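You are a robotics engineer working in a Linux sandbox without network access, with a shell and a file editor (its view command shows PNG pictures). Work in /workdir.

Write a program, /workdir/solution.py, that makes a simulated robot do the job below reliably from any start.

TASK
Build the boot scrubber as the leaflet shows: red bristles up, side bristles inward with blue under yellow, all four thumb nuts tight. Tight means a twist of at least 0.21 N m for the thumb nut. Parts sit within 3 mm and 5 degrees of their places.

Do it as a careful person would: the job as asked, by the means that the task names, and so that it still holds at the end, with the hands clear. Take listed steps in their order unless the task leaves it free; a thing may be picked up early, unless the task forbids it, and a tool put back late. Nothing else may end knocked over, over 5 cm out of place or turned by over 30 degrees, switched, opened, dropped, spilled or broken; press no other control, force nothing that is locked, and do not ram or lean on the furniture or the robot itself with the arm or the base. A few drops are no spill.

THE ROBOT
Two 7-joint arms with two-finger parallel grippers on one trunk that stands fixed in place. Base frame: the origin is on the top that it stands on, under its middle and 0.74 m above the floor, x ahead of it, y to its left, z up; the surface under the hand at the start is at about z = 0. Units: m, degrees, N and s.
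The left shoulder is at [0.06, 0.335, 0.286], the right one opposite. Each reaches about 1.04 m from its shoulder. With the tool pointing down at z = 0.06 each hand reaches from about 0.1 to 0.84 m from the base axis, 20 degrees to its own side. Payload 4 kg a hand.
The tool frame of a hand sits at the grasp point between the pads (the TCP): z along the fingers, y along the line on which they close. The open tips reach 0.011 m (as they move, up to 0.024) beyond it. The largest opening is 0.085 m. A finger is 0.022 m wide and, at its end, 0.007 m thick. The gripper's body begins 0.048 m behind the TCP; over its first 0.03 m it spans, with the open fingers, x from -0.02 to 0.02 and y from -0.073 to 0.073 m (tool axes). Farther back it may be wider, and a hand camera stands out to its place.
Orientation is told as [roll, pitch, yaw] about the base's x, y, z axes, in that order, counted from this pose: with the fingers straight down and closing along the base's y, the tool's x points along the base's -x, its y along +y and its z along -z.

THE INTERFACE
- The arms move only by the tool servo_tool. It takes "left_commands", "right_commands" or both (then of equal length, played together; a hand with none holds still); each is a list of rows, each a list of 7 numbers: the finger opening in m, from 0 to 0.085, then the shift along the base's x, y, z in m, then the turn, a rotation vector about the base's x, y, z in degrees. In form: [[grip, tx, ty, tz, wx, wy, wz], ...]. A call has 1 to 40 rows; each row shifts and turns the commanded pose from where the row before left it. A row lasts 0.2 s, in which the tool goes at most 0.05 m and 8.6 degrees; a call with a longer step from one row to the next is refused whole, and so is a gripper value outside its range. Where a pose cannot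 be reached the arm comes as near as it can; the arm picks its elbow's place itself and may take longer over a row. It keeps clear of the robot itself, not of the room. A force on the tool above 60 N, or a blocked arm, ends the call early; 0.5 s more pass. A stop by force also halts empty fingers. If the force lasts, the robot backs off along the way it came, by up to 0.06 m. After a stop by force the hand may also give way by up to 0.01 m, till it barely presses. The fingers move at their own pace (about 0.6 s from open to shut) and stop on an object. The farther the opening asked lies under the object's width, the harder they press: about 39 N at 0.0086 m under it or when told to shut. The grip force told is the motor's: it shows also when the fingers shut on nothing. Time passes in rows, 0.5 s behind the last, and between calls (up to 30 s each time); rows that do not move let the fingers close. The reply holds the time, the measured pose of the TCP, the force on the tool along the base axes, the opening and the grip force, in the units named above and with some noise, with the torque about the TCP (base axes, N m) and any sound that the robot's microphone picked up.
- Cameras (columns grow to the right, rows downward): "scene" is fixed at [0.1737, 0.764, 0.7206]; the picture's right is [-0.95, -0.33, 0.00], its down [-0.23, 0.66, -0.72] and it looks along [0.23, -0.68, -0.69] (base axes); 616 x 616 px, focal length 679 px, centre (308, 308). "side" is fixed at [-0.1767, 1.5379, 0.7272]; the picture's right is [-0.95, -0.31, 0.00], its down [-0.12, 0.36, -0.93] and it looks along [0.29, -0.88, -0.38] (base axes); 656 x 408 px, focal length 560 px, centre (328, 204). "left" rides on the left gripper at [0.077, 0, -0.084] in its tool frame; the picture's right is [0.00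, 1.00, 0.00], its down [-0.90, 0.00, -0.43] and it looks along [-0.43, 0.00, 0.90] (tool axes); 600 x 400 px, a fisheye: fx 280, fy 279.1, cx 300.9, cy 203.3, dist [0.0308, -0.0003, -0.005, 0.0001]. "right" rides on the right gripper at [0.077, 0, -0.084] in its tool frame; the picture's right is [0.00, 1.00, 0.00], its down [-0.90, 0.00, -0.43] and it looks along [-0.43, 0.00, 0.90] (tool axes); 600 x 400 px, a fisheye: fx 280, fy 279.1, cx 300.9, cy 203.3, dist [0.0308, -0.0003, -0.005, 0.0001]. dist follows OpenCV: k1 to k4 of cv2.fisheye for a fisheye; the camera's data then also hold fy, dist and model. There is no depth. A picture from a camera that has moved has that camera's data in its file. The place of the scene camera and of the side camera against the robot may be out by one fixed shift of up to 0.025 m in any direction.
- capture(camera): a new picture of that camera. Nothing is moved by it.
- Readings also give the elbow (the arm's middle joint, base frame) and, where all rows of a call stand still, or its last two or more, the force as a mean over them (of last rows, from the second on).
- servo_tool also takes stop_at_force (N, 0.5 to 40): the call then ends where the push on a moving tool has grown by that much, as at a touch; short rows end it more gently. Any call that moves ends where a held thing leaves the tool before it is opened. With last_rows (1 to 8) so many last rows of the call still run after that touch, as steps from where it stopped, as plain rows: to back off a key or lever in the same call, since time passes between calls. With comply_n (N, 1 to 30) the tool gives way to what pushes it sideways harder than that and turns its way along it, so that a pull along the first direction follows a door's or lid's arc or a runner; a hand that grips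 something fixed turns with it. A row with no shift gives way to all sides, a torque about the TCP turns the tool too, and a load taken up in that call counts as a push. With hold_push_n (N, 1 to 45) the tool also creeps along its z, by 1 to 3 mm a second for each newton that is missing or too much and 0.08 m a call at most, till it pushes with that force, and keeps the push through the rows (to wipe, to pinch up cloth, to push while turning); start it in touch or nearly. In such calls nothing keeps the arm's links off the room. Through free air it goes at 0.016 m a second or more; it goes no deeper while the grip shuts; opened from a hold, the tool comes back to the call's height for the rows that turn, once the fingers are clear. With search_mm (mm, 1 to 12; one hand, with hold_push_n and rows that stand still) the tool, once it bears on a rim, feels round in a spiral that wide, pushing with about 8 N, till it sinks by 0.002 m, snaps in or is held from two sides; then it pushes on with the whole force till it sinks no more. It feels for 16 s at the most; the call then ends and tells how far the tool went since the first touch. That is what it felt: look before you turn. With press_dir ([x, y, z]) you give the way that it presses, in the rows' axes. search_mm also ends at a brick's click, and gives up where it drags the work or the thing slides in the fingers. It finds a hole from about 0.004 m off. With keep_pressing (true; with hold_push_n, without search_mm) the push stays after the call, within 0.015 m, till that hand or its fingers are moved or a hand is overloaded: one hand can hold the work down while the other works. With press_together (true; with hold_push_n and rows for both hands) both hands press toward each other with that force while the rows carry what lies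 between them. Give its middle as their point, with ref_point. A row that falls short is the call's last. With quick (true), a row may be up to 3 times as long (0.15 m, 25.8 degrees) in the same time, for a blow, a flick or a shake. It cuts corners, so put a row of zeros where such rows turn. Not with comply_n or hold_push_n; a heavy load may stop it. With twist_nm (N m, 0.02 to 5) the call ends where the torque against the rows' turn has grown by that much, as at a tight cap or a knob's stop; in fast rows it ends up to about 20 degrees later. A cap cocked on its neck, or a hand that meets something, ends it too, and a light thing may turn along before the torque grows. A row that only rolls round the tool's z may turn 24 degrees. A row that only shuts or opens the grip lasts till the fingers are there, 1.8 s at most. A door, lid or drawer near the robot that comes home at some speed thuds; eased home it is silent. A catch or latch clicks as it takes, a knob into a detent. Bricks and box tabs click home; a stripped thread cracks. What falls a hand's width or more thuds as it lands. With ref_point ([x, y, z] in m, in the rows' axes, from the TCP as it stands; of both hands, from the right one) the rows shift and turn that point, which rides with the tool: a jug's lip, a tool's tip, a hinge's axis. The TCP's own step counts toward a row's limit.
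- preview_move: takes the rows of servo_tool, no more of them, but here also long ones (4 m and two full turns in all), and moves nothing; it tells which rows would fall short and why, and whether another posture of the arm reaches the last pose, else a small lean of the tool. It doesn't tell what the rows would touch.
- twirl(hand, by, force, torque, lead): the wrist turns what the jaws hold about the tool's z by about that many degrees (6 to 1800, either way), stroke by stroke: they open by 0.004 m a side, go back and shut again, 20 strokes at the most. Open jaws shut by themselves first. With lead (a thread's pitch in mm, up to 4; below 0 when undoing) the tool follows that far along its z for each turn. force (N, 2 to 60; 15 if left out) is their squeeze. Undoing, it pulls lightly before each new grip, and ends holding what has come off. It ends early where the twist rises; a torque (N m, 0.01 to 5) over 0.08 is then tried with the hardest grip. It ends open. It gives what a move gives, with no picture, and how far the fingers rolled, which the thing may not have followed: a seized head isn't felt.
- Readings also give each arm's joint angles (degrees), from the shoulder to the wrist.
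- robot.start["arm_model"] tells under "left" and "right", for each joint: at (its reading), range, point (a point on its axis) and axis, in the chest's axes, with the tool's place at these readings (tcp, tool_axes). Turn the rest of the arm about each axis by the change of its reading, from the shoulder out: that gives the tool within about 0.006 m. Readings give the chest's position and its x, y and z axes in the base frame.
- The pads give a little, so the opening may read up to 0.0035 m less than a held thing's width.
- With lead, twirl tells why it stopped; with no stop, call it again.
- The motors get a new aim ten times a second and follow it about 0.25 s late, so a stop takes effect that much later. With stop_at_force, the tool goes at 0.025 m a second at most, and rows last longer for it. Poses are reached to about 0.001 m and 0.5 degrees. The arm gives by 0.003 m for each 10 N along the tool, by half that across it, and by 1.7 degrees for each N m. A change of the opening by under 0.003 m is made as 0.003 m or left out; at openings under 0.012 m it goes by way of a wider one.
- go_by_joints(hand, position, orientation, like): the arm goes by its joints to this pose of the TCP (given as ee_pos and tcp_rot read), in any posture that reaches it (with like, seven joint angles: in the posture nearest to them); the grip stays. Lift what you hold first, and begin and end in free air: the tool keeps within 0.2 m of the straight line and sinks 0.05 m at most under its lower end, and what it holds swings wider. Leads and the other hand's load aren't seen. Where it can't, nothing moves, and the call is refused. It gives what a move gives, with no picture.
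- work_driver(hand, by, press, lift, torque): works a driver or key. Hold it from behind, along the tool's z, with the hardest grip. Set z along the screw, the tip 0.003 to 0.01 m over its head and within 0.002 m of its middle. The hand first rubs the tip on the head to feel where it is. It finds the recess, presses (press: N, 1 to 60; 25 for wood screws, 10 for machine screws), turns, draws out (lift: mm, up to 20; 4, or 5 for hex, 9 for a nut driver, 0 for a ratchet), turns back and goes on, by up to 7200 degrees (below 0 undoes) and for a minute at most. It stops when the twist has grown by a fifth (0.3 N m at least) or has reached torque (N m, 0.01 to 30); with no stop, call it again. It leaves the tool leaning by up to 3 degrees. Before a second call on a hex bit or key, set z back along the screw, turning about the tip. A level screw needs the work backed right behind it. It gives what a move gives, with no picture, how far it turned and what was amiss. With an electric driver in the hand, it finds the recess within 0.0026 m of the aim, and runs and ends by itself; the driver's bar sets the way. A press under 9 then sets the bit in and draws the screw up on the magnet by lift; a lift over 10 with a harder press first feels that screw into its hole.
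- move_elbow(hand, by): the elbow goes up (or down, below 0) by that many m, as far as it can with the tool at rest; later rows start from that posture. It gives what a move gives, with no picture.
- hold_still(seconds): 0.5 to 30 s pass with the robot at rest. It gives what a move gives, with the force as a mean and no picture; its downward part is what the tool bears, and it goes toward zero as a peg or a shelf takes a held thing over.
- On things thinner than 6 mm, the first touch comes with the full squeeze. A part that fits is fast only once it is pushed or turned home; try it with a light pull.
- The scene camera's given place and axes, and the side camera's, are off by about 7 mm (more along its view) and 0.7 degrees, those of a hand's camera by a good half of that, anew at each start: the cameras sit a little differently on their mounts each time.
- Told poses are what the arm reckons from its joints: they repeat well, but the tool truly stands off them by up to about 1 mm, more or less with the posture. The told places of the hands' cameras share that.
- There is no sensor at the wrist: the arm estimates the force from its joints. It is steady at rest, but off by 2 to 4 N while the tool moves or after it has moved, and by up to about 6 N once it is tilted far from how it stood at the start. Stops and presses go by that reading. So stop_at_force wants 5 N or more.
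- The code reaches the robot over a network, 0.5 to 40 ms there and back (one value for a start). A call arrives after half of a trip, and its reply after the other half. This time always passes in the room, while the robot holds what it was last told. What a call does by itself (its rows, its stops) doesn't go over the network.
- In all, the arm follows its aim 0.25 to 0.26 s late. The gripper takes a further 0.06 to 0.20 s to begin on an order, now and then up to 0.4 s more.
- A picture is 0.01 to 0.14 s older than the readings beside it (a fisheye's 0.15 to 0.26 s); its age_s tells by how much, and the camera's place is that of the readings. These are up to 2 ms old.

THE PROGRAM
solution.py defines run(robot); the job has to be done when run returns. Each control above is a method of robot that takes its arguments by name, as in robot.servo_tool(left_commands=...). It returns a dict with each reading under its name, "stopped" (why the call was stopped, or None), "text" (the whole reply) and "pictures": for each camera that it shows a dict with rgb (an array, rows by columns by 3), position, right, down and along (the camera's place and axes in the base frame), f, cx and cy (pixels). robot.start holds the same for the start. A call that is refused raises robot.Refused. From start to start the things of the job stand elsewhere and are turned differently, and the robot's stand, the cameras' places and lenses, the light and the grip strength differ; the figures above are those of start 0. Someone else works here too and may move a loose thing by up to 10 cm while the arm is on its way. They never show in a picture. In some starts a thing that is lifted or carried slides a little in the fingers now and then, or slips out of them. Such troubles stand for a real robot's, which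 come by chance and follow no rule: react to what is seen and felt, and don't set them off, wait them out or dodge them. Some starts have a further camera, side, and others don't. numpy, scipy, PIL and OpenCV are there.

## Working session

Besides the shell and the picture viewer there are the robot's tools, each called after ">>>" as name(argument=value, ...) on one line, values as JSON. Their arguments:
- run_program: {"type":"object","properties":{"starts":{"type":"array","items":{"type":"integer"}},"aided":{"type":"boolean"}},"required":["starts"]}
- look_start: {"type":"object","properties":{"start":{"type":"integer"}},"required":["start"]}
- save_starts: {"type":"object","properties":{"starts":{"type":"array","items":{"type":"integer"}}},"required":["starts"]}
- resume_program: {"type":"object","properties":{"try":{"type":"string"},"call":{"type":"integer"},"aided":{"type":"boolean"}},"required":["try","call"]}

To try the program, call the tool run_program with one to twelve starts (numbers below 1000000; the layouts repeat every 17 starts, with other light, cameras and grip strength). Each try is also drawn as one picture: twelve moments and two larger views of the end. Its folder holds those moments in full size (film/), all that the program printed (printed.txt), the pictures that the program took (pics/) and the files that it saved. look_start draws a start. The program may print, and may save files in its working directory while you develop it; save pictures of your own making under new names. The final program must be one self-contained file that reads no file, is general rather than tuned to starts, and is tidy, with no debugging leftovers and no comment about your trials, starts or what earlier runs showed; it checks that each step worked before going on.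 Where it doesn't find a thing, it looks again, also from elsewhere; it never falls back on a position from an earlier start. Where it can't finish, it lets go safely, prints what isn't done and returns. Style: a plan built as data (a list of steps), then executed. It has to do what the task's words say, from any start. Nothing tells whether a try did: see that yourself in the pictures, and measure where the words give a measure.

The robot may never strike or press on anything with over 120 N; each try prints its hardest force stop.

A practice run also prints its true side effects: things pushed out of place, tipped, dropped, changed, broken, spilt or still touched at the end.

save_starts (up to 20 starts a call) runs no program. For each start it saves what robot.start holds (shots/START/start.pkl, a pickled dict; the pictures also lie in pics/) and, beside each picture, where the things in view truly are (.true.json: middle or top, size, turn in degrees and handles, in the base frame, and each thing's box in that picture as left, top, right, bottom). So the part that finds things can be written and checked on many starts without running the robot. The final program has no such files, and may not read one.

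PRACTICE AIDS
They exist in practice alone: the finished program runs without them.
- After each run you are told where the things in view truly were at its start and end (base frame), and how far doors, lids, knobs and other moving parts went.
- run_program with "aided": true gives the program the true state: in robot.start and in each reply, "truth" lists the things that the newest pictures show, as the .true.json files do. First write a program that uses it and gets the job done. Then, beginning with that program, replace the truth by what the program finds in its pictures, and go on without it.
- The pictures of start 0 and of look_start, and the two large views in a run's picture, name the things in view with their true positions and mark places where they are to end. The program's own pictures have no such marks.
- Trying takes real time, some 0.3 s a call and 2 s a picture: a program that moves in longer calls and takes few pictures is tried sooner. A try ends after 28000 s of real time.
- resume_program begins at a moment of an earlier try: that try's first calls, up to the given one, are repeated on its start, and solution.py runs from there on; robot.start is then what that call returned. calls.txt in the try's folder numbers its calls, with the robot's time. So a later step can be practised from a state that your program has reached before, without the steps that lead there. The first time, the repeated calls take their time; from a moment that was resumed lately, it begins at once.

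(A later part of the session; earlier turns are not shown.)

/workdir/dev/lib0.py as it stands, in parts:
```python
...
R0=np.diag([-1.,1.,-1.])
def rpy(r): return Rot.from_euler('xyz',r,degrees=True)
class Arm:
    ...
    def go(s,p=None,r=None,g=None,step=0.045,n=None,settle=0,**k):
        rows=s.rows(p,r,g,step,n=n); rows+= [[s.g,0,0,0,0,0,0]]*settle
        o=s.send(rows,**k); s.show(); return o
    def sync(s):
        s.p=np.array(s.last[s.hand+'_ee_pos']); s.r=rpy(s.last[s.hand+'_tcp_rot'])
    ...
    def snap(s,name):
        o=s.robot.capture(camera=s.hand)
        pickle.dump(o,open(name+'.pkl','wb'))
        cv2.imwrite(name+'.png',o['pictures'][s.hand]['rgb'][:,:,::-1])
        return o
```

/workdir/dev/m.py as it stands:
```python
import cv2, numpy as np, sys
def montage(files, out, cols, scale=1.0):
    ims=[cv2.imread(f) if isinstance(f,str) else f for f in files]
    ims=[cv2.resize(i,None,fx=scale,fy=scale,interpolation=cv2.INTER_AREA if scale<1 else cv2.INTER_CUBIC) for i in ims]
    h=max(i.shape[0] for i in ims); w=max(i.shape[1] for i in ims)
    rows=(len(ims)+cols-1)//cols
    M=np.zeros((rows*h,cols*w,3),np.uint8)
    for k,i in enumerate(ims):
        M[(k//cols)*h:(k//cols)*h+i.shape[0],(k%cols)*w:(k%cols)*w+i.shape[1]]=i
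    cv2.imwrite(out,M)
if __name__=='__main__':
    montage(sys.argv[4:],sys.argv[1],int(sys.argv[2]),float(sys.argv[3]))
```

>>> run_program(starts=[0], aided=true)

```text
start 0: the program ran to its end; ended at 22 s after 25 calls; force stops 0; side effects: none; picture: runs/002_start0/film.png
truly, at the start (base frame, m): boot scrubber base middle [0.302, 0.044, 0.071], turned -90.0 degrees; red bottom brush middle [0.411, 0.247, 0.02], turned -92.0 degrees; red bottom brush middle [0.429, -0.185, 0.02], turned -94.0 degrees; red bottom brush middle [0.5, 0.261, 0.02], turned -95.0 degrees; mud bar middle [0.487, -0.156, 0.022], turned -93.0 degrees; blue side brush middle [0.2, 0.216, 0.016], turned -87.0 degrees; yellow side brush middle [0.277, 0.313, 0.016], turned -88.0 degrees; clamp rail middle [0.214, 0.387, 0.006], turned -85.0 degrees; blue side brush middle [0.287, -0.136, 0.016], turned 82.0 degrees; yellow side brush middle [0.272, -0.228, 0.016], turned 92.0 degrees; clamp rail middle [0.252, -0.332, 0.006], turned -85.0 degrees; thumb nut middle [0.347, 0.23, 0.008], turned -129.0 degrees; thumb nut middle [0.453, 0.406, 0.008], turned -86.0 degrees; thumb nut middle [0.412, -0.279, 0.008], turned -76.0 degrees; thumb nut middle [0.548, -0.248, 0.008], turned -89.0 degrees; leaflet middle [0.626, 0.106, 0.14], turned -90.0 degrees
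truly, at the end (base frame, m): boot scrubber base middle [0.302, 0.044, 0.071], turned -90.0 degrees; red bottom brush middle [0.411, 0.247, 0.02], turned -92.0 degrees; red bottom brush middle [0.429, -0.185, 0.02], turned -94.0 degrees; red bottom brush middle [0.5, 0.261, 0.02], turned -95.0 degrees; mud bar middle [0.487, -0.156, 0.022], turned -93.0 degrees; blue side brush middle [0.2, 0.216, 0.016], turned -87.0 degrees; yellow side brush middle [0.277, 0.313, 0.016], turned -88.0 degrees; clamp rail middle [0.214, 0.387, 0.006], turned -85.0 degrees; blue side brush middle [0.287, -0.136, 0.016], turned 82.0 degrees; yellow side brush middle [0.272, -0.228, 0.016], turned 92.0 degrees; clamp rail middle [0.252, -0.332, 0.006], turned -85.0 degrees; thumb nut middle [0.347, 0.23, 0.008], turned -129.0 degrees; thumb nut middle [0.453, 0.406, 0.008], turned -86.0 degrees; thumb nut middle [0.412, -0.279, 0.008], turned -76.0 degrees; thumb nut middle [0.548, -0.248, 0.008], turned -89.0 degrees; leaflet middle [0.626, 0.106, 0.14], turned -90.0 degrees
w a turn about the tool's z of: [330.0, -90.0]
chest position: [0.0001, -0.0002, 0.286]
chest axes: [[1.0, 0.0, 0.0], [0.0, 1.0, 0.0], [0.0, 0.0, 1.0]] dict_keys(['stopped', 'text', 't', 'left_ee_pos', 'left_tcp_rot', 'left_ft_force', 'left_wrist_torque', 'left_grip_width', 'left_grip_force', 'left_joint angles', 'left_elbow', 'right_ee_pos', 'right_tcp_rot', 'right_ft_force', 'right_wrist_torque', 'right_grip_width', 'right_grip_force', 'right_joint angles', 'right_elbow', "right joints allow a turn about the tool's z of", 'chest position', 'chest axes', 'truth', 'pictures']) dict_keys([])
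 right t 3.9 cmd [ 0.6461 -0.034   0.2854] pos [0.646, -0.0342, 0.2852] [-0.2, -34.9, 0.0] F [0.5, -0.7, -0.4] T [0.07, 0.27, 0.12] w 0.0853 0.1 stop None
 right t 5.5 cmd [0.6461 0.056  0.2854] pos [0.6454, 0.0564, 0.2859] [-0.2, -34.9, 0.0] F [0.7, -0.2, 0.6] T [-0.14, 0.3, 0.09] w 0.0853 0.2 stop None
 right t 7.1 cmd [0.6461 0.156  0.2854] pos [0.6454, 0.1561, 0.2849] [0.0, -35.1, -0.1] F [0.4, 0.4, -0.5] T [-0.14, 0.21, 0.17] w 0.0853 0.0 stop None
 right t 9.1 cmd [0.6461 0.246  0.2854] pos [0.6454, 0.2295, 0.285] [0.4, -35.2, -0.1] F [0.9, -0.5, -0.6] T [-0.01, 0.2, 0.12] w 0.0853 0.1 stop None
 right t 11.1 cmd [0.6054 0.246  0.2166] pos [0.6035, 0.2294, 0.2163] [0.4, -35.2, -0.1] F [-0.2, 0.5, 1.2] T [0.05, 0.24, -0.02] w 0.0853 0.0 stop None
 right t 12.5 cmd [0.6054 0.156  0.2166] pos [0.6036, 0.1394, 0.2167] [0.4, -35.2, -0.1] F [0.1, -1.1, 0.7] T [0.16, 0.52, 0.2] w 0.0853 0.1 stop None
 right t 14.1 cmd [0.6054 0.056  0.2166] pos [0.6042, 0.0396, 0.2166] [0.4, -35.2, -0.1] F [0.2, -0.4, 0.6] T [0.13, 0.21, 0.22] w 0.0853 0.1 stop None
 right t 15.6 cmd [ 0.6054 -0.034   0.2166] pos [0.6042, -0.0504, 0.217] [0.4, -35.2, -0.1] F [0.1, 0.1, 0.0] T [-0.05, 0.24, 0.1] w 0.0853 0.1 stop None
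 right t 17.0 cmd [ 0.5697 -0.034   0.1563] pos [0.5682, -0.0507, 0.1566] [0.4, -35.2, -0.1] F [0.8, -0.3, -0.5] T [-0.11, 0.27, 0.08] w 0.0853 0.1 stop None
 right t 18.6 cmd [0.5697 0.056  0.1563] pos [0.5684, 0.0396, 0.1558] [0.4, -35.2, -0.1] F [0.2, -0.7, -0.4] T [0.1, 0.12, 0.19] w 0.0853 0.0 stop None
 right t 20.1 cmd [0.5697 0.156  0.1563] pos [0.5677, 0.1392, 0.1558] [0.4, -35.2, -0.1] F [0.4, -0.4, 0.5] T [-0.07, 0.34, 0.14] w 0.0853 0.0 stop None
 right t 21.5 cmd [0.5697 0.246  0.1563] pos [0.5679, 0.2296, 0.1564] [0.4, -35.2, -0.1] F [0.5, -0.7, -0.4] T [0.04, 0.26, 0.08] w 0.0853 0.1 stop None
taken dict_keys(['stopped', 'text', 'taken', 'truth', 'pictures'])
```

```bash
cd /workdir; ls runs/002_start0 runs/002_start0/*/; head -c 7000 runs/002_start0/printed.txt | cut -c1-700; cat runs/002_start0/calls.txt | head; python3 dev/m.py dev/a.png 3 1 runs/002_start0/leaf{0,1,2,3,4,5,6,7,8,9,10,11}.png
```

```text
runs/002_start0:
calls.txt
film
film.png
leaf0.pkl
leaf0.png
leaf1.pkl
leaf1.png
leaf10.pkl
leaf10.png
leaf11.pkl
leaf11.png
leaf2.pkl
leaf2.png
leaf3.pkl
leaf3.png
leaf4.pkl
leaf4.png
leaf5.pkl
leaf5.png
leaf6.pkl
leaf6.png
leaf7.pkl
leaf7.png
leaf8.pkl
leaf8.png
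leaf9.pkl
leaf9.png
pics
printed.txt
solution.py

runs/002_start0/film/:
00_0s.png
01_0s.png
02_5s.png
03_5s.png
04_5s.png
05_11s.png
06_11s.png
07_17s.png
08_17s.png
09_17s.png
10_22s.png
11_22s.png

runs/002_start0/pics/:
000_left.json
000_left.png
000_right.json
000_right.png
000_scene.json
000_scene.png
000_side.json
000_side.png
003_right.json
003_right.png
006_right.json
006_right.png
008_right.json
008_right.png
010_right.json
010_right.png
013_right.json
013_right.png
015_right.json
015_right.png
017_right.json
017_right.png
019_right.json
019_right.png
022_right.json
022_right.png
024_right.json
024_right.png
026_right.json
026_right.png
028_right.json
028_right.png
/workdir/runs/002_start0 ['.link', 'solution.py', 'printed.txt', 'pics']
dict_keys(['stopped', 'text', 't', 'left_ee_pos', 'left_tcp_rot', 'left_ft_force', 'left_wrist_torque', 'left_grip_width', 'left_grip_force', 'left_joint angles', 'left_elbow', 'right_ee_pos', 'right_tcp_rot', 'right_ft_force', 'right_wrist_torque', 'right_grip_width', 'right_grip_force', 'right_joint angles', 'right_elbow', 'chest position', 'chest axes', 'truth', 'pictures', 'arm_model'])
[{'name': 'boot scrubber base', 'centre': [0.302, 0.044, 0.071], 'size': [0.24, 0.27, 0.141], 'yaw': -90.0, 'tilt': 0, 'foot_top_z': [0.0, 0.141]}, {'name': 'red bottom brush', 'centre': [0.411, 0.247, 0.02], 'size': [0.1, 0.04, 0.039], 'yaw': -92.0, 'tilt': 0, 'foot_top_z': [0.0, 0.039]}, {'name': 'red bottom brush', 'centre': [0.429, -0.185, 0.02], 'size': [0.1, 0.04, 0.039], 'yaw': -94.0, 'tilt': 0, 'foot_top_z': [0.0, 0.039]}, {'name': 'red bottom brush', 'centre': [0.5, 0.261, 0.02], 'size': [0.1, 0.04, 0.039], 'yaw': -95.0, 'tilt': 0, 'foot_top_z': [0.0, 0.039]}, {'name': 'mud bar', 'centre': [0.487, -0.156, 0.022], 'size': [0.11, 0.024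, 0.044], 'yaw': -93.0, 'tilt': 0, 'foot_top_z': [
 right t 1.8 cmd [0.38 0.   0.28] pos [0.3796, 0.0005, 0.2805] [-0.2, -34.9, 0.0] F [0.6, -1.1, -0.1] T [0.16, 0.36, 0.15] w 0.0853 0.0 stop None
t: 1.8
left_ee_pos: [0.4436, 0.4838, 0.294]
left_tcp_rot: [-0.1, 0.1, 0.0]
left_ft_force: [0.2, 0.0, -0.1]
left_wrist_torque: [0.0, 0.02, -0.03]
left_grip_width: 0.0853
left_grip_force: 0.1
left_joint angles: [3.4, 16.6, 34.0, 91.8, -9.6, 74.7, -148.0]
left_elbow: [0.1841, 0.329, 0.6882]
right_ee_pos: [0.3796, 0.0005, 0.2805]
right_tcp_rot: [-0.2, -34.9, 0.0]
right_ft_force: [0.6, -1.1, -0.1]
right_wrist_torque: [0.16, 0.36, 0.15]
right_grip_width: 0.0853
right_grip_force: 0.0
right_joint angles: [72.6, 12.4, 7.4, 108.7, 40.0, 50.8, 90.6]
right_elbow: [0.0929, -0.2441, 0.6972]
right joints allow a turn about the tool's z of: [330.0, -90.0]
chest position: [0.0001, -0.0002, 0.286]
chest axes: [[1.0, 0.0, 0.0], [0.0, 1.0, 0.0], [0.0, 0.0, 1.0]] dict_keys(['stopped', 'text', 't', 'left_ee_pos', 'left_tcp_rot', 'left_ft_force', 'left_wrist_torque', 'left_grip_width', 'left_grip_force', 'left_joint angles', 'left_elbow', 'right_ee_pos', 'right_tcp_rot', 'right_ft_force', 'right_wrist_torque', 'right_grip_width', 'right_grip_force', 'right_joint angles', 'right_elbow', "right joints allow a turn about the tool's z of", 'chest position', 'chest axes', 'truth', 'pictures']) dict_keys([])
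 right t 3.9 cmd [ 0.6461 -0.034   0.2854] pos [0.646, -0.0342, 0.2852] [-0.2, -34.9, 0.0] F [0.5, -0.7, -0.4] T [0.07, 0.27, 0.12] w 0.0853 0.1 stop None
 right t 5.5 cmd [0.6461 0.056  0.2854] pos [0.6454, 0.0564, 0.2859] [-0.2, -34.9, 0.0] F [0.7, -0.2, 0.6] T [-0.14, 0.3, 0.09] w 0.0853 0.2 stop None
 right t 7.1 cmd [0.6461 0.156  0.2854] pos [0.6454, 0.1561, 0.2849] [0.0, -35.1, -0.1] F [0.4, 0.4, -0.5] T [-0.14, 0.21, 0.17] w 0.0853 0.0 stop None
 right t 9.1 cmd [0.6461 0.246  0.2854] pos [0.6454, 0.2295, 0.285] [0.4, -35.2, -0.1] F [0.9, -0.5, -0.6] T [-0.01, 0.2, 0.12] w 0.0853 0.1 stop None
 right t 11.1 cmd [0.6054 0.246  0.2166] pos [0.6035, 0.2294, 0.2163] [0.4, -35.2, -0.1] F [-0.2, 0.5, 1.2] T [0.05, 0.24, -0.02] w 0.0853 0.0 stop None
 right t 12.5 cmd [0.6054 0.156  0.2166] pos [0.6036, 0.1394, 0.2167] [0.4, -35.2, -0.1] F [0.1, -1.1, 0.7] T [0.16, 0.52, 0.2] w 0.0853 0.1 stop None
 right t 14.1 cmd [0.6054 0.056  0.2166] pos [0.6042, 0.0396, 0.2166] [0.4, -35.2, -0.1] F [0.2, -0.4, 0.6] T [0.13, 0.21, 0.22] w 0.0853 0.1 stop None
 right t 15.6 cmd [ 0.6054 -0.034   0.2166] pos [0.6042, -0.0504, 0.217] [0.4, -35.2, -0.1] F [0.1, 0.1, 0.0] T [-0.05, 0.24, 0.1] w 0.0853 0.1 stop None
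 right t 17.0 cmd [ 0.5697 -0.034   0.1563] pos [0.5682, -0.0507, 0.1566] [0.4, -35.2, -0.1] F [0.8, -0.3, -0.5] T [-0.11, 0.27, 0.08] w 0.0853 0.1 stop None
 right t 18.6 cmd [0.5697 0.056  0.1563] pos [0.5684, 0.0396, 0.1558] [0.4, -35.2, -0.1] F [0.2, -0.7, -0.4] T [0.1, 0.12, 0.19] w 0.0853 0.0 stop None
 right t 20.1 cmd [0.5697 0.156  0.1563] pos [0.5677, 0.1392, 0.1558] [0.4, -35.2, -0.1] F [0.4, -0.4, 0.5] T [-0.07, 0.34, 0.14] w 0.0853 0.0 stop None
 right t 21.5 cmd [0.5697 0.246  0.1563] pos [0.5679, 0.2296, 0.1564] [0.4, -35.2, -0.1] F [0.5, -0.7, -0.4] T [0.04, 0.26, 0.08] w 0.0853 0.1 stop None
taken dict_keys(['stopped', 'text', 'taken', 'truth', 'pictures'])
1 1.8 s servo_tool
2 3.9 s servo_tool
3 3.9 s capture
4 5.5 s servo_tool
5 5.5 s capture
6 7.1 s servo_tool
7 7.1 s capture
8 9.1 s servo_tool
9 9.1 s capture
10 11.1 s servo_tool
```

View /workdir/dev/a.png

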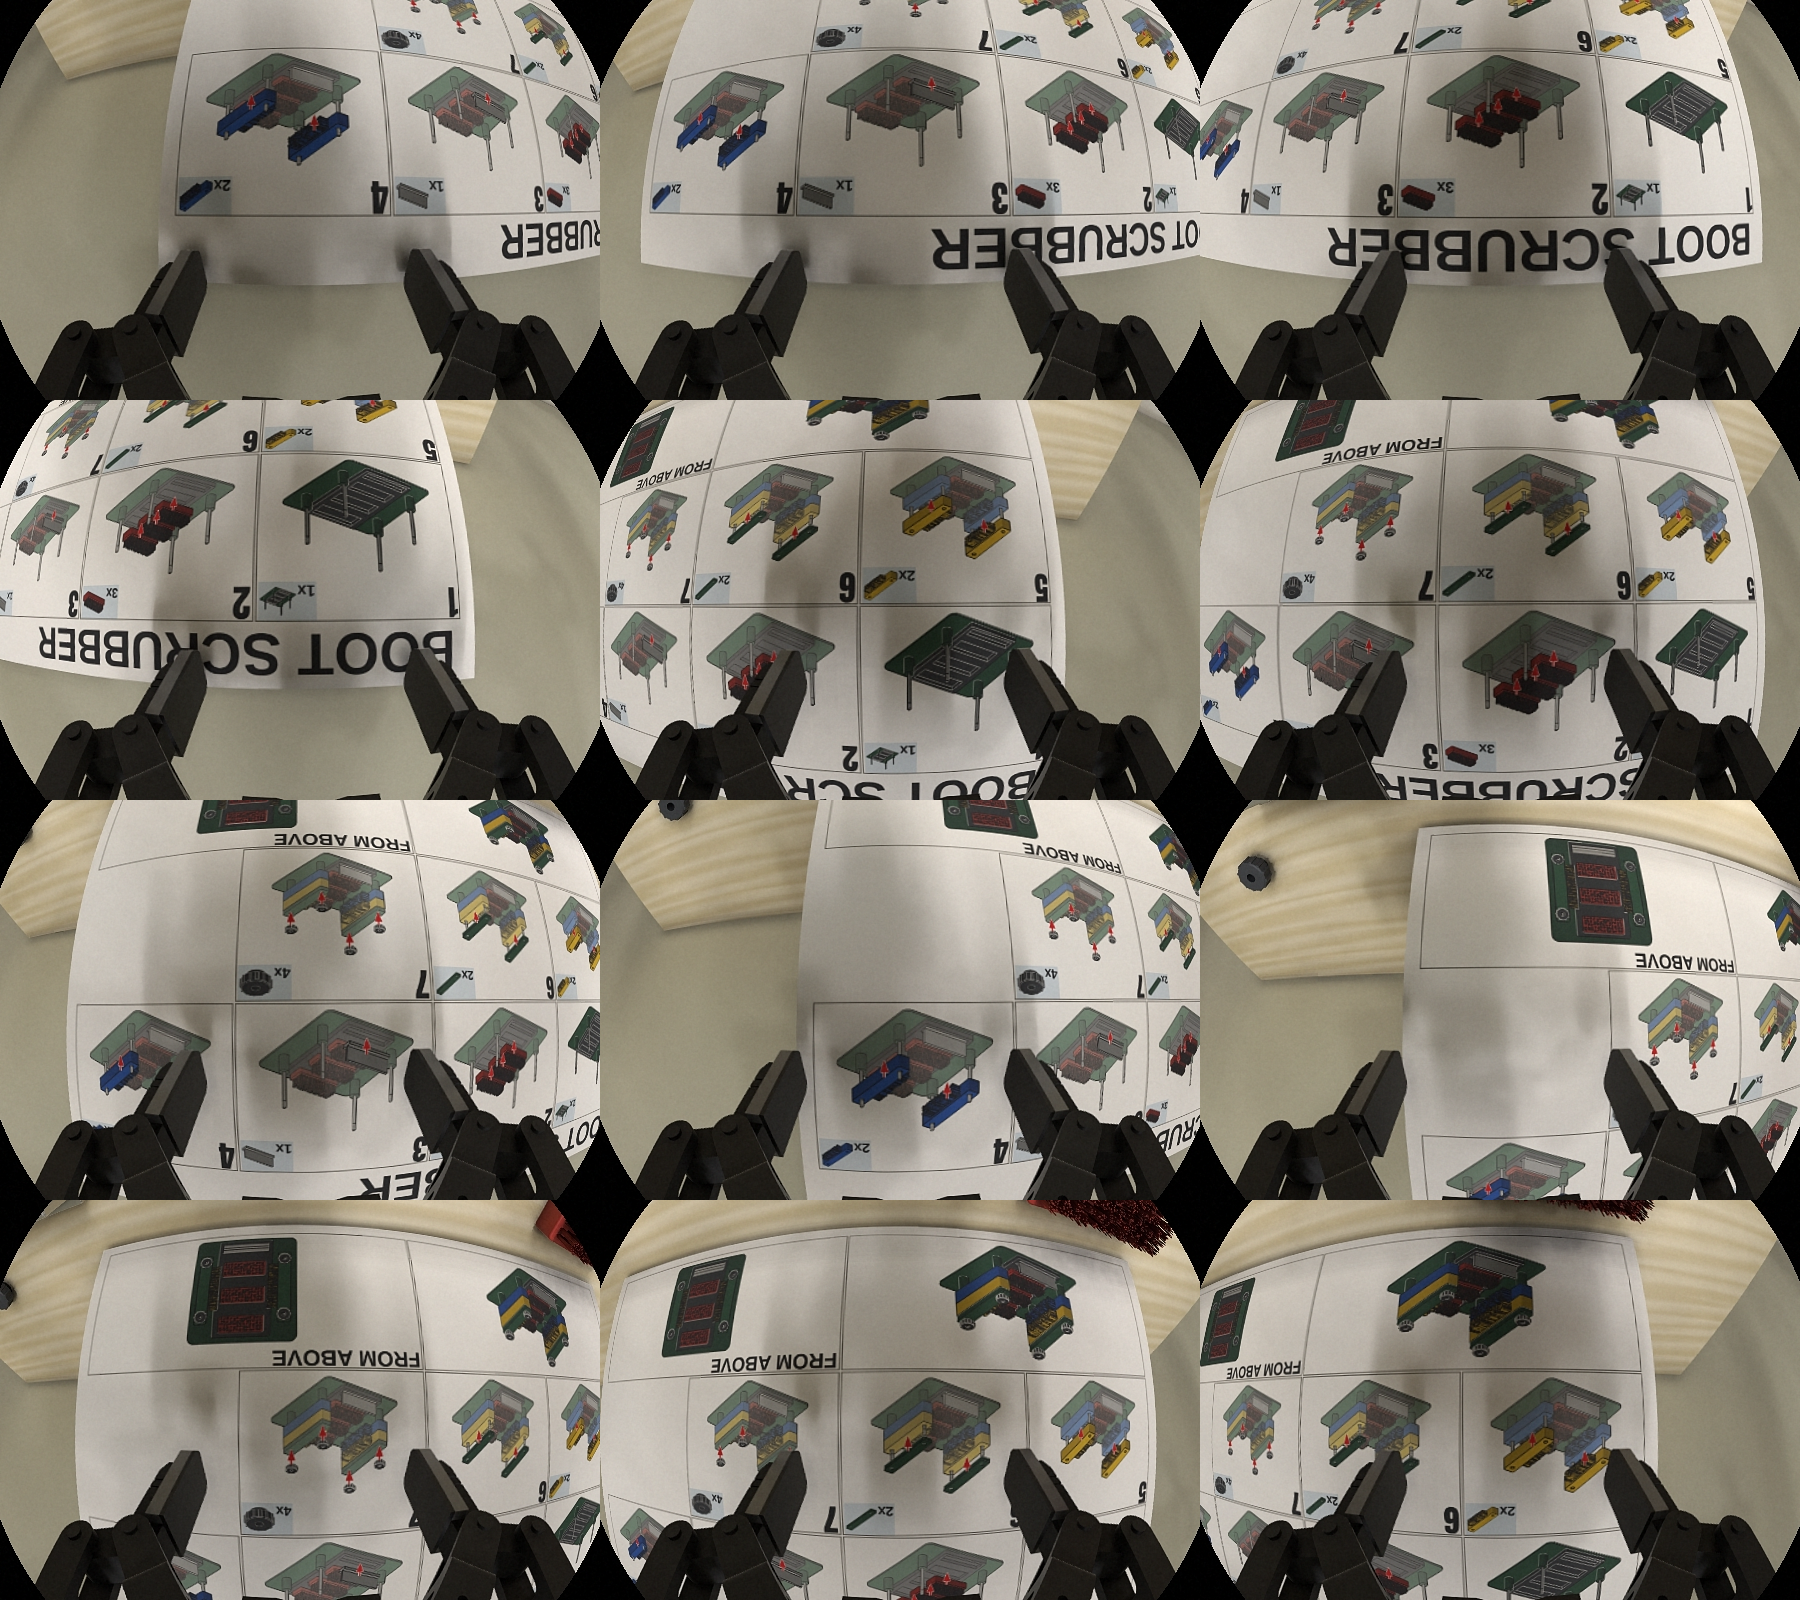

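```bash
cd /workdir; python3 - <<'E'
import cv2
from dev.m import montage
a=[cv2.imread(f'runs/002_start0/leaf{k}.png')[::-1,::-1] for k in (1,2,9,11)]
montage([a[0][180:370,230:420],a[1][180:370,200:400],a[2][220:380,270:440],a[3][220:380,230:440]],'dev/b.png',2,4)
E
cat dev/lib0.py > solution.py; cat >> solution.py <<'E'
def run(robot):
    R=Arm(robot,'right'); L=Arm(robot,'left')
    k=0
    def look(A,cam,pitch=25.5,yaw=0):
        nonlocal k
        r=rpy([0,pitch,yaw])
        p=np.array(cam)-r.apply(R0@np.array([0.077,0,-0.084]))
        A.go(p,r,settle=3); A.sync(); o=A.snap(f'v{k}'); k+=1
    look(R,[0.30,0.044,0.36])
    look(R,[0.26,0.044,0.30])
    look(R,[0.34,0.044,0.30])
    look(R,[0.30,-0.04,0.30])
    look(R,[0.30,-0.22,0.30])
    look(R,[0.28,-0.14,0.2])
    look(R,[0.27,-0.23,0.2])
    look(R,[0.25,-0.33,0.2])
    look(R,[0.41,-0.28,0.15])
    look(R,[0.46,-0.17,0.19])
    look(R,[0.36,-0.2,0.16],0)
    look(R,[0.45,-0.3,0.16],0,70)
    look(R,[0.45,-0.3,0.3],0,0)
    look(L,[0.30,0.3,0.30])
    look(L,[0.30,0.044,0.36])
E
```

```text
(no output)
```

>>> run_program(starts=[0], aided=true)

```text
start 0: the program ran to its end; ended at 31 s after 30 calls; force stops 0; side effects: none; picture: runs/003_start0/film.png
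truly, at the start (base frame, m): boot scrubber base middle [0.302, 0.044, 0.071], turned -90.0 degrees; red bottom brush middle [0.411, 0.247, 0.02], turned -92.0 degrees; red bottom brush middle [0.429, -0.185, 0.02], turned -94.0 degrees; red bottom brush middle [0.5, 0.261, 0.02], turned -95.0 degrees; mud bar middle [0.487, -0.156, 0.022], turned -93.0 degrees; blue side brush middle [0.2, 0.216, 0.016], turned -87.0 degrees; yellow side brush middle [0.277, 0.313, 0.016], turned -88.0 degrees; clamp rail middle [0.214, 0.387, 0.006], turned -85.0 degrees; blue side brush middle [0.287, -0.136, 0.016], turned 82.0 degrees; yellow side brush middle [0.272, -0.228, 0.016], turned 92.0 degrees; clamp rail middle [0.252, -0.332, 0.006], turned -85.0 degrees; thumb nut middle [0.347, 0.23, 0.008], turned -129.0 degrees; thumb nut middle [0.453, 0.406, 0.008], turned -86.0 degrees; thumb nut middle [0.412, -0.279, 0.008], turned -76.0 degrees; thumb nut middle [0.548, -0.248, 0.008], turned -89.0 degrees; leaflet middle [0.626, 0.106, 0.14], turned -90.0 degrees
truly, at the end (base frame, m): boot scrubber base middle [0.302, 0.044, 0.071], turned -90.0 degrees; red bottom brush middle [0.411, 0.247, 0.02], turned -92.0 degrees; red bottom brush middle [0.451, -0.147, 0.02], turned -88.0 degrees; red bottom brush middle [0.5, 0.261, 0.02], turned -95.0 degrees; mud bar middle [0.487, -0.156, 0.022], turned -93.0 degrees; blue side brush middle [0.2, 0.216, 0.016], turned -87.0 degrees; yellow side brush middle [0.277, 0.313, 0.016], turned -88.0 degrees; clamp rail middle [0.214, 0.387, 0.006], turned -85.0 degrees; blue side brush middle [0.287, -0.136, 0.016], turned 82.0 degrees; yellow side brush middle [0.272, -0.228, 0.016], turned 92.0 degrees; clamp rail middle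 [0.252, -0.332, 0.006], turned -85.0 degrees; thumb nut middle [0.347, 0.23, 0.008], turned -129.0 degrees; thumb nut middle [0.453, 0.406, 0.008], turned -86.0 degrees; thumb nut middle [0.412, -0.279, 0.008], turned -76.0 degrees; thumb nut middle [0.548, -0.248, 0.008], turned -89.0 degrees; leaflet middle [0.626, 0.106, 0.14], turned -90.0 degrees
 right t 2.0 cmd [0.3333 0.044  0.251 ] pos [0.3333, 0.044, 0.2514] [0.0, 25.2, -0.1] F [0.4, -1.9, -0.8] T [0.3, 0.36, -0.18] w 0.0853 0.0 stop None
 right t 3.5 cmd [0.2933 0.044  0.191 ] pos [0.2932, 0.0441, 0.1907] [-0.2, 25.7, -0.2] F [-0.5, -1.1, -0.7] T [0.13, 0.22, 0.03] w 0.0853 0.2 stop None
 right t 5.1 cmd [0.3733 0.044  0.191 ] pos [0.3732, 0.0439, 0.1906] [0.3, 25.7, 0.1] F [-1.2, -0.4, 0.0] T [0.02, -0.17, -0.11] w 0.0853 0.0 stop None
 right t 6.9 cmd [ 0.3333 -0.04    0.191 ] pos [0.3334, -0.0401, 0.1915] [-0.1, 25.5, 0.4] F [0.2, -0.4, 0.0] T [0.04, 0.11, -0.03] w 0.0853 0.0 stop None
 right t 8.9 cmd [ 0.3333 -0.22    0.191 ] pos [0.3332, -0.22, 0.1913] [-0.2, 25.3, -0.3] F [-0.3, 1.0, -0.1] T [0.07, 0.11, 0.01] w 0.0853 0.0 stop None
 right t 10.7 cmd [ 0.3133 -0.14    0.091 ] pos [0.3134, -0.1394, 0.0906] [0.0, 25.5, 0.0] F [0.4, -1.5, 0.1] T [0.31, 0.13, -0.26] w 0.0853 0.1 stop None
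 right t 12.4 cmd [ 0.3033 -0.23    0.091 ] pos [0.3035, -0.2302, 0.091] [0.0, 25.5, -0.1] F [0.9, 0.4, 0.0] T [0.03, 0.24, -0.01] w 0.0853 0.2 stop None
 right t 14.2 cmd [ 0.2833 -0.33    0.091 ] pos [0.2827, -0.3305, 0.0912] [0.0, 25.5, 0.0] F [0.6, 0.6, -0.1] T [0.12, 0.17, 0.12] w 0.0853 0.1 stop None
 right t 16.2 cmd [ 0.4433 -0.28    0.041 ] pos [0.445, -0.2787, 0.0445] [1.0, 25.5, 0.6] F [-2.6, -0.9, 10.2] T [0.81, 0.13, -0.05] w 0.086 2.2 stop None
 right t 17.9 cmd [ 0.4933 -0.17    0.081 ] pos [0.4922, -0.1716, 0.0774] [-0.8, 25.6, -0.3] F [0.0, -1.6, -0.3] T [0.26, -0.09, -0.23] w 0.0853 0.1 stop None
 right t 19.9 cmd [ 0.437 -0.2    0.076] pos [0.4371, -0.1992, 0.0764] [0.0, -0.1, -0.1] F [0.7, -1.1, -0.8] T [0.1, 0.28, 0.04] w 0.0853 0.1 stop None
 right t 23.1 cmd [ 0.4763 -0.2276  0.076 ] pos [0.477, -0.2287, 0.0764] [0.1, 0.1, 69.7] F [0.4, 0.1, -0.4] T [-0.13, 0.36, 0.17] w 0.0853 0.2 stop None
 right t 26.0 cmd [ 0.527 -0.3    0.216] pos [0.5267, -0.2998, 0.2162] [-0.1, -0.1, 0.1] F [-0.2, -1.2, -0.9] T [0.28, 0.1, -0.08] w 0.0853 0.1 stop None
 left t 28.4 cmd [0.3333 0.3    0.191 ] pos [0.3326, 0.3008, 0.1905] [0.0, 25.5, 0.2] F [1.2, 0.2, -0.7] T [-0.05, -0.04, -0.06] w 0.0853 0.0 stop None
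 left t 30.8 cmd [0.3333 0.044  0.251 ] pos [0.333, 0.0431, 0.2507] [-0.1, 25.3, -0.3] F [-0.6, -0.5, -0.3] T [0.02, -0.22, -0.06] w 0.0853 0.0 stop None
```

View /workdir/dev/b.png

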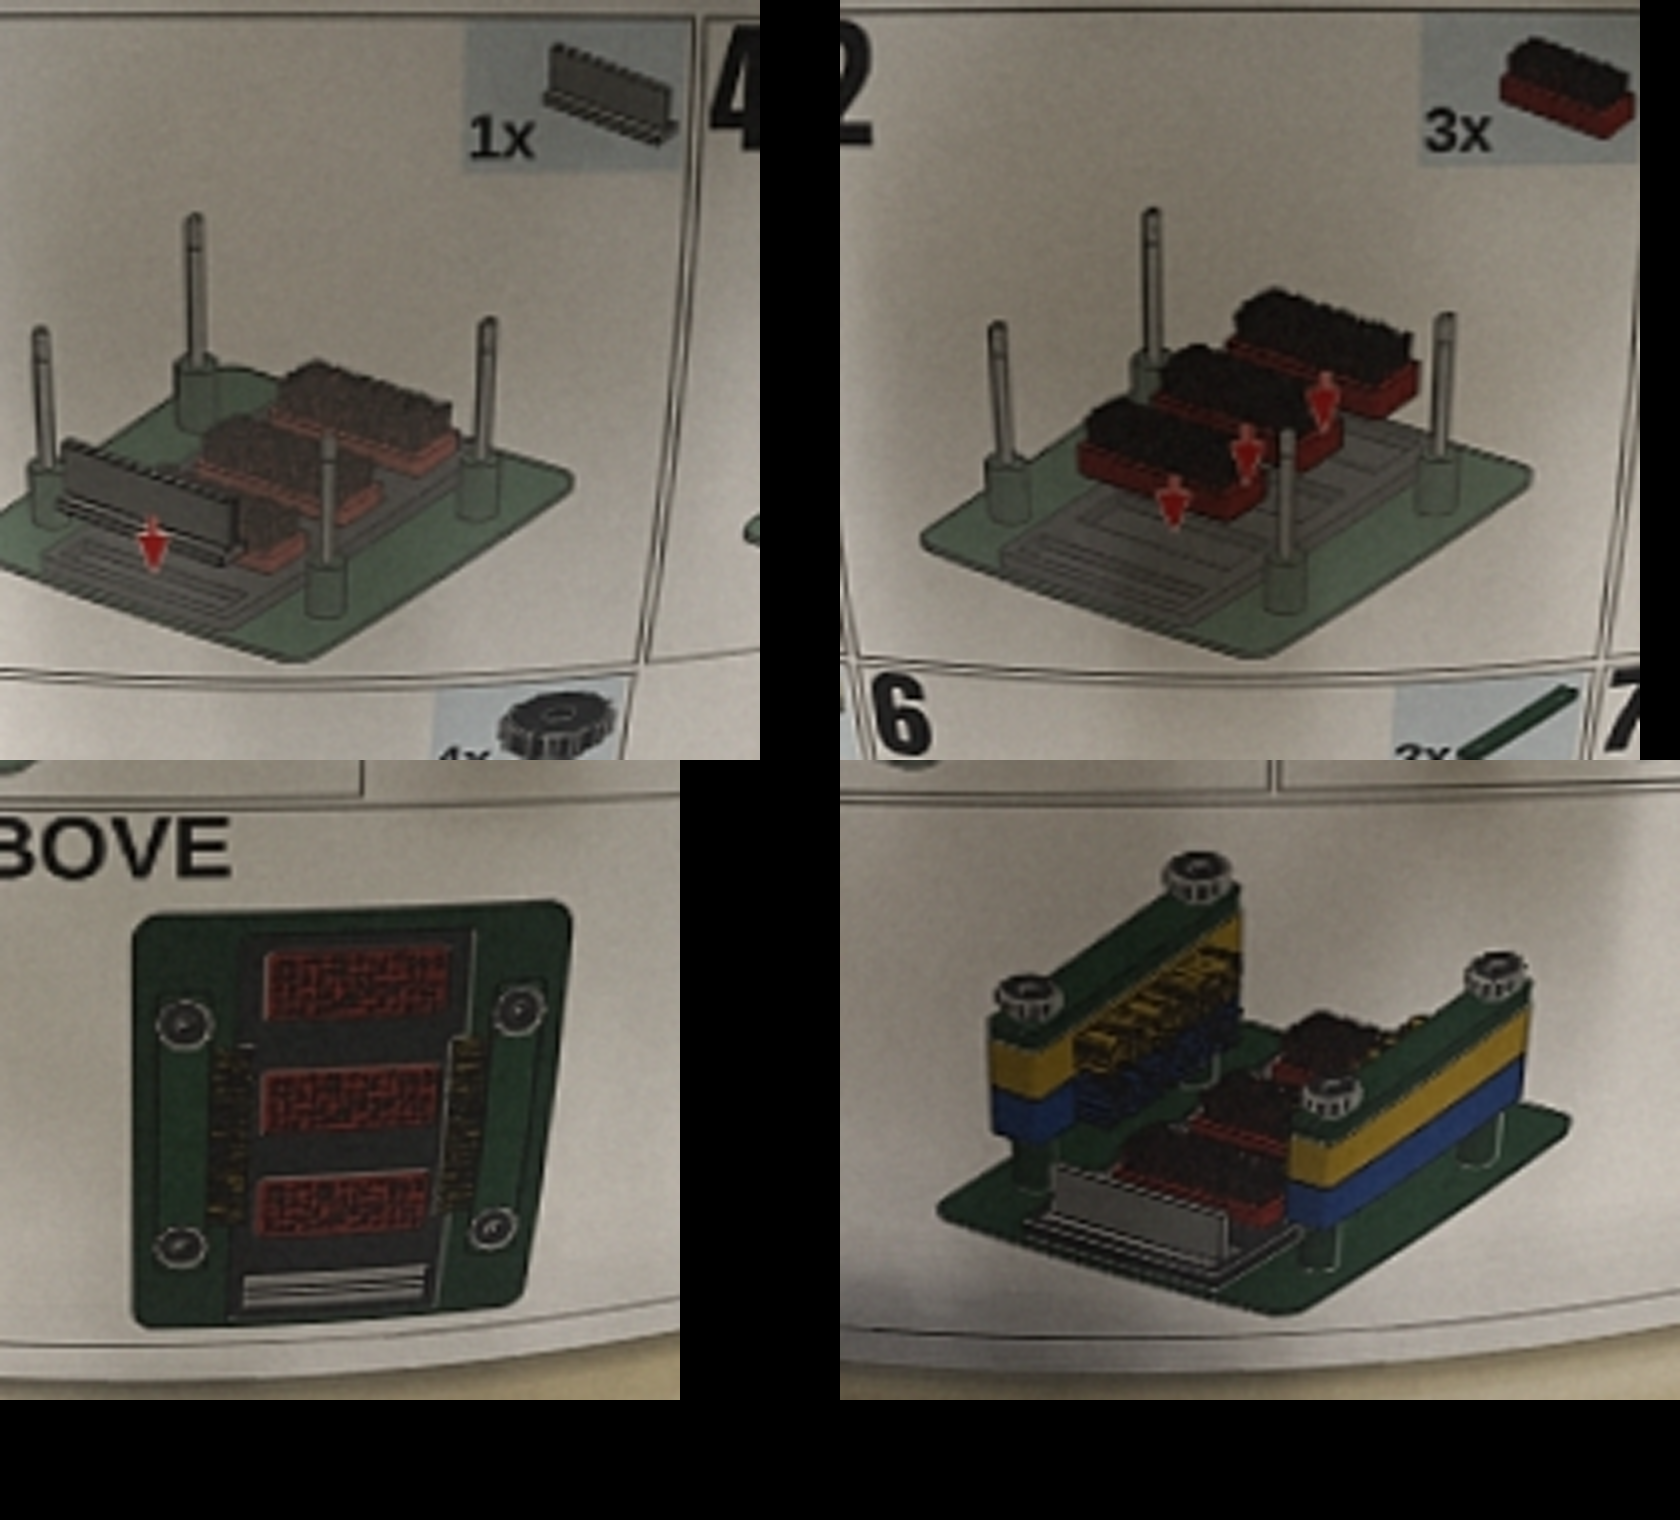

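```bash
cd /workdir; python3 dev/m.py dev/a.png 3 1 runs/003_start0/v{0,1,2,3,4,5,6,7,8,9,10,11,12,13,14}.png; python3 -c "
import pickle
o=pickle.load(open('runs/003_start0/v0.pkl','rb'))
print(o['text'],o['taken']); print({k:v for k,v in o['pictures']['right'].items() if k!='rgb'}); print(o['truth'][:2])"
```

```text
taken 
{'position': array([0.3003, 0.0443, 0.361 ]), 'right': array([ 0.0015,  1.    , -0.0026]), 'down': array([ 1.    , -0.0015,  0.0051]), 'along': array([ 0.0051, -0.0026, -1.    ]), 'f': 280.0, 'cx': 300.9, 'cy': 203.3, 'fy': 279.1, 'dist': array([ 0.0308, -0.0003, -0.005 ,  0.0001]), 'model': 'fisheye', 'age_s': 0.226}
[{'name': 'boot scrubber base', 'centre': [0.302, 0.044, 0.071], 'size': [0.24, 0.27, 0.141], 'yaw': -90.0, 'tilt': 0, 'foot_top_z': [0.0, 0.141]}, {'name': 'red bottom brush', 'centre': [0.411, 0.247, 0.02], 'size': [0.1, 0.04, 0.039], 'yaw': -92.0, 'tilt': 0, 'foot_top_z': [0.0, 0.039]}]
```

View /workdir/dev/a.png

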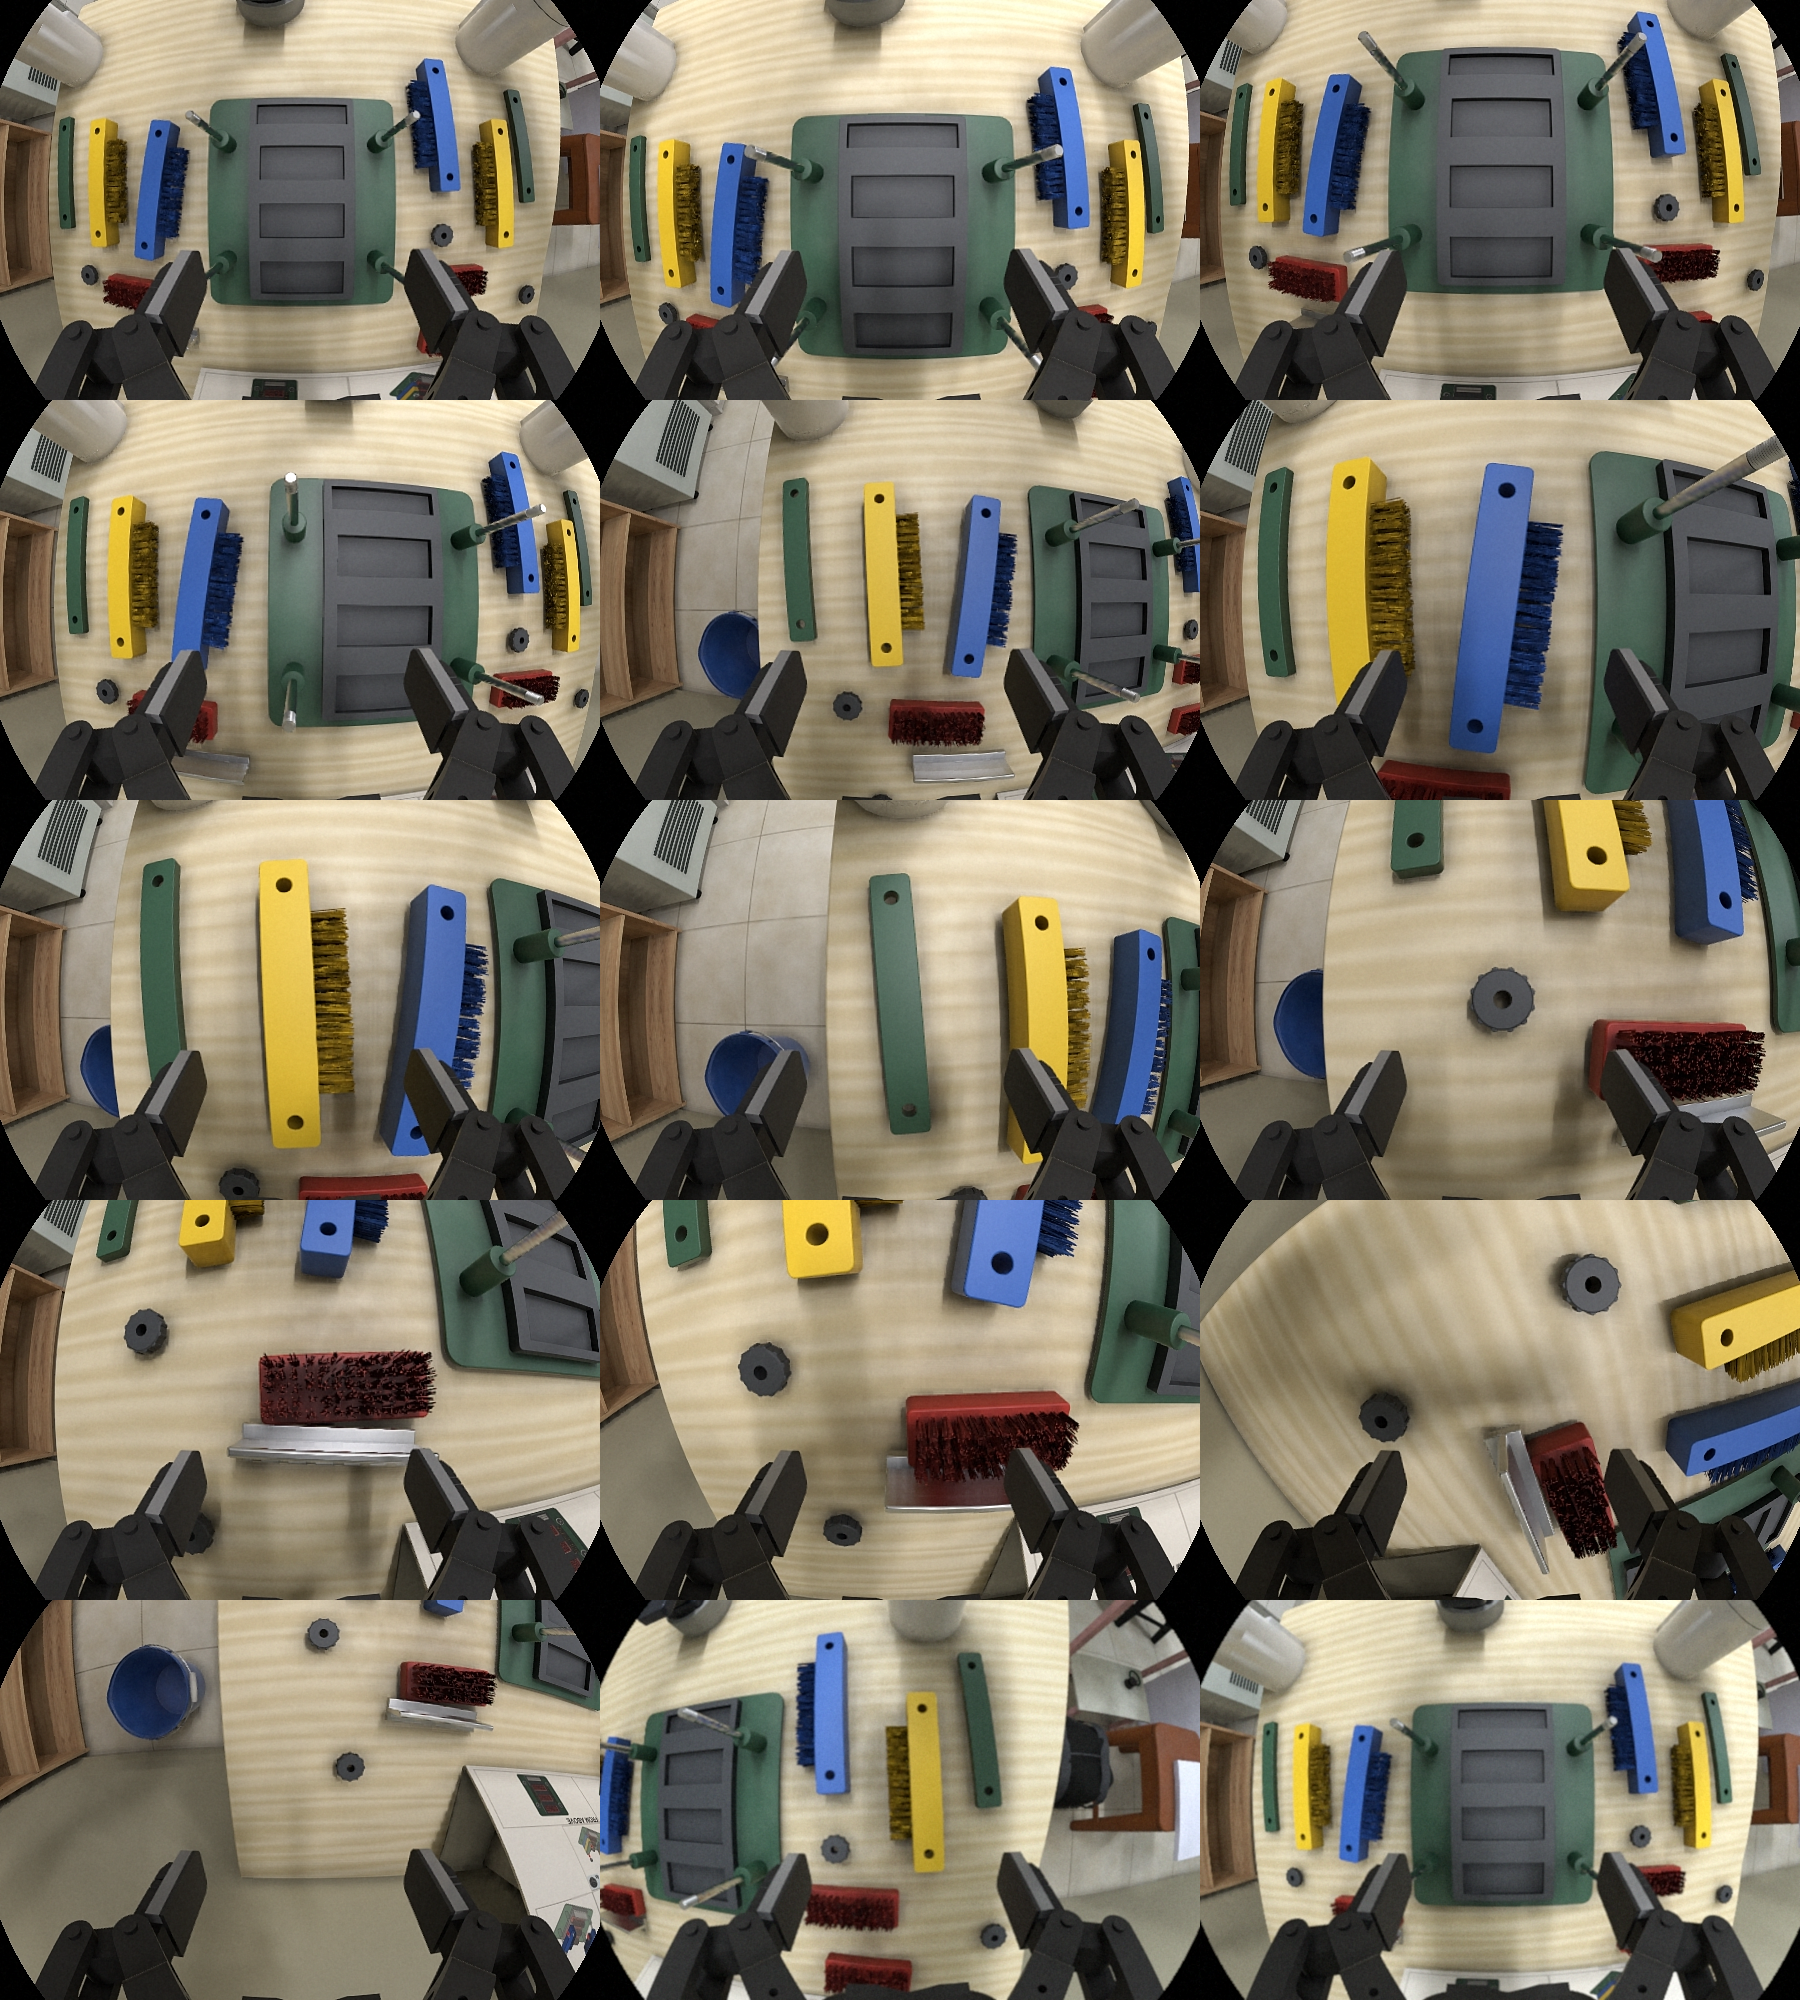

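```bash
cd /workdir; python3 - <<'E'
import cv2
from dev.m import montage
v=lambda k: cv2.imread(f'runs/003_start0/v{k}.png')
montage([v(2)[10:310,130:480]],'dev/a.png',1,4)
montage([v(5)[30:200,400:600],v(11)[200:390,260:440],v(9)[140:290,220:450],v(8)[140:260,240:370],v(11)[30:140,340:450],v(3)[60:200,250:350]],'dev/b.png',3,3)
E
```

```text
(no output)
```

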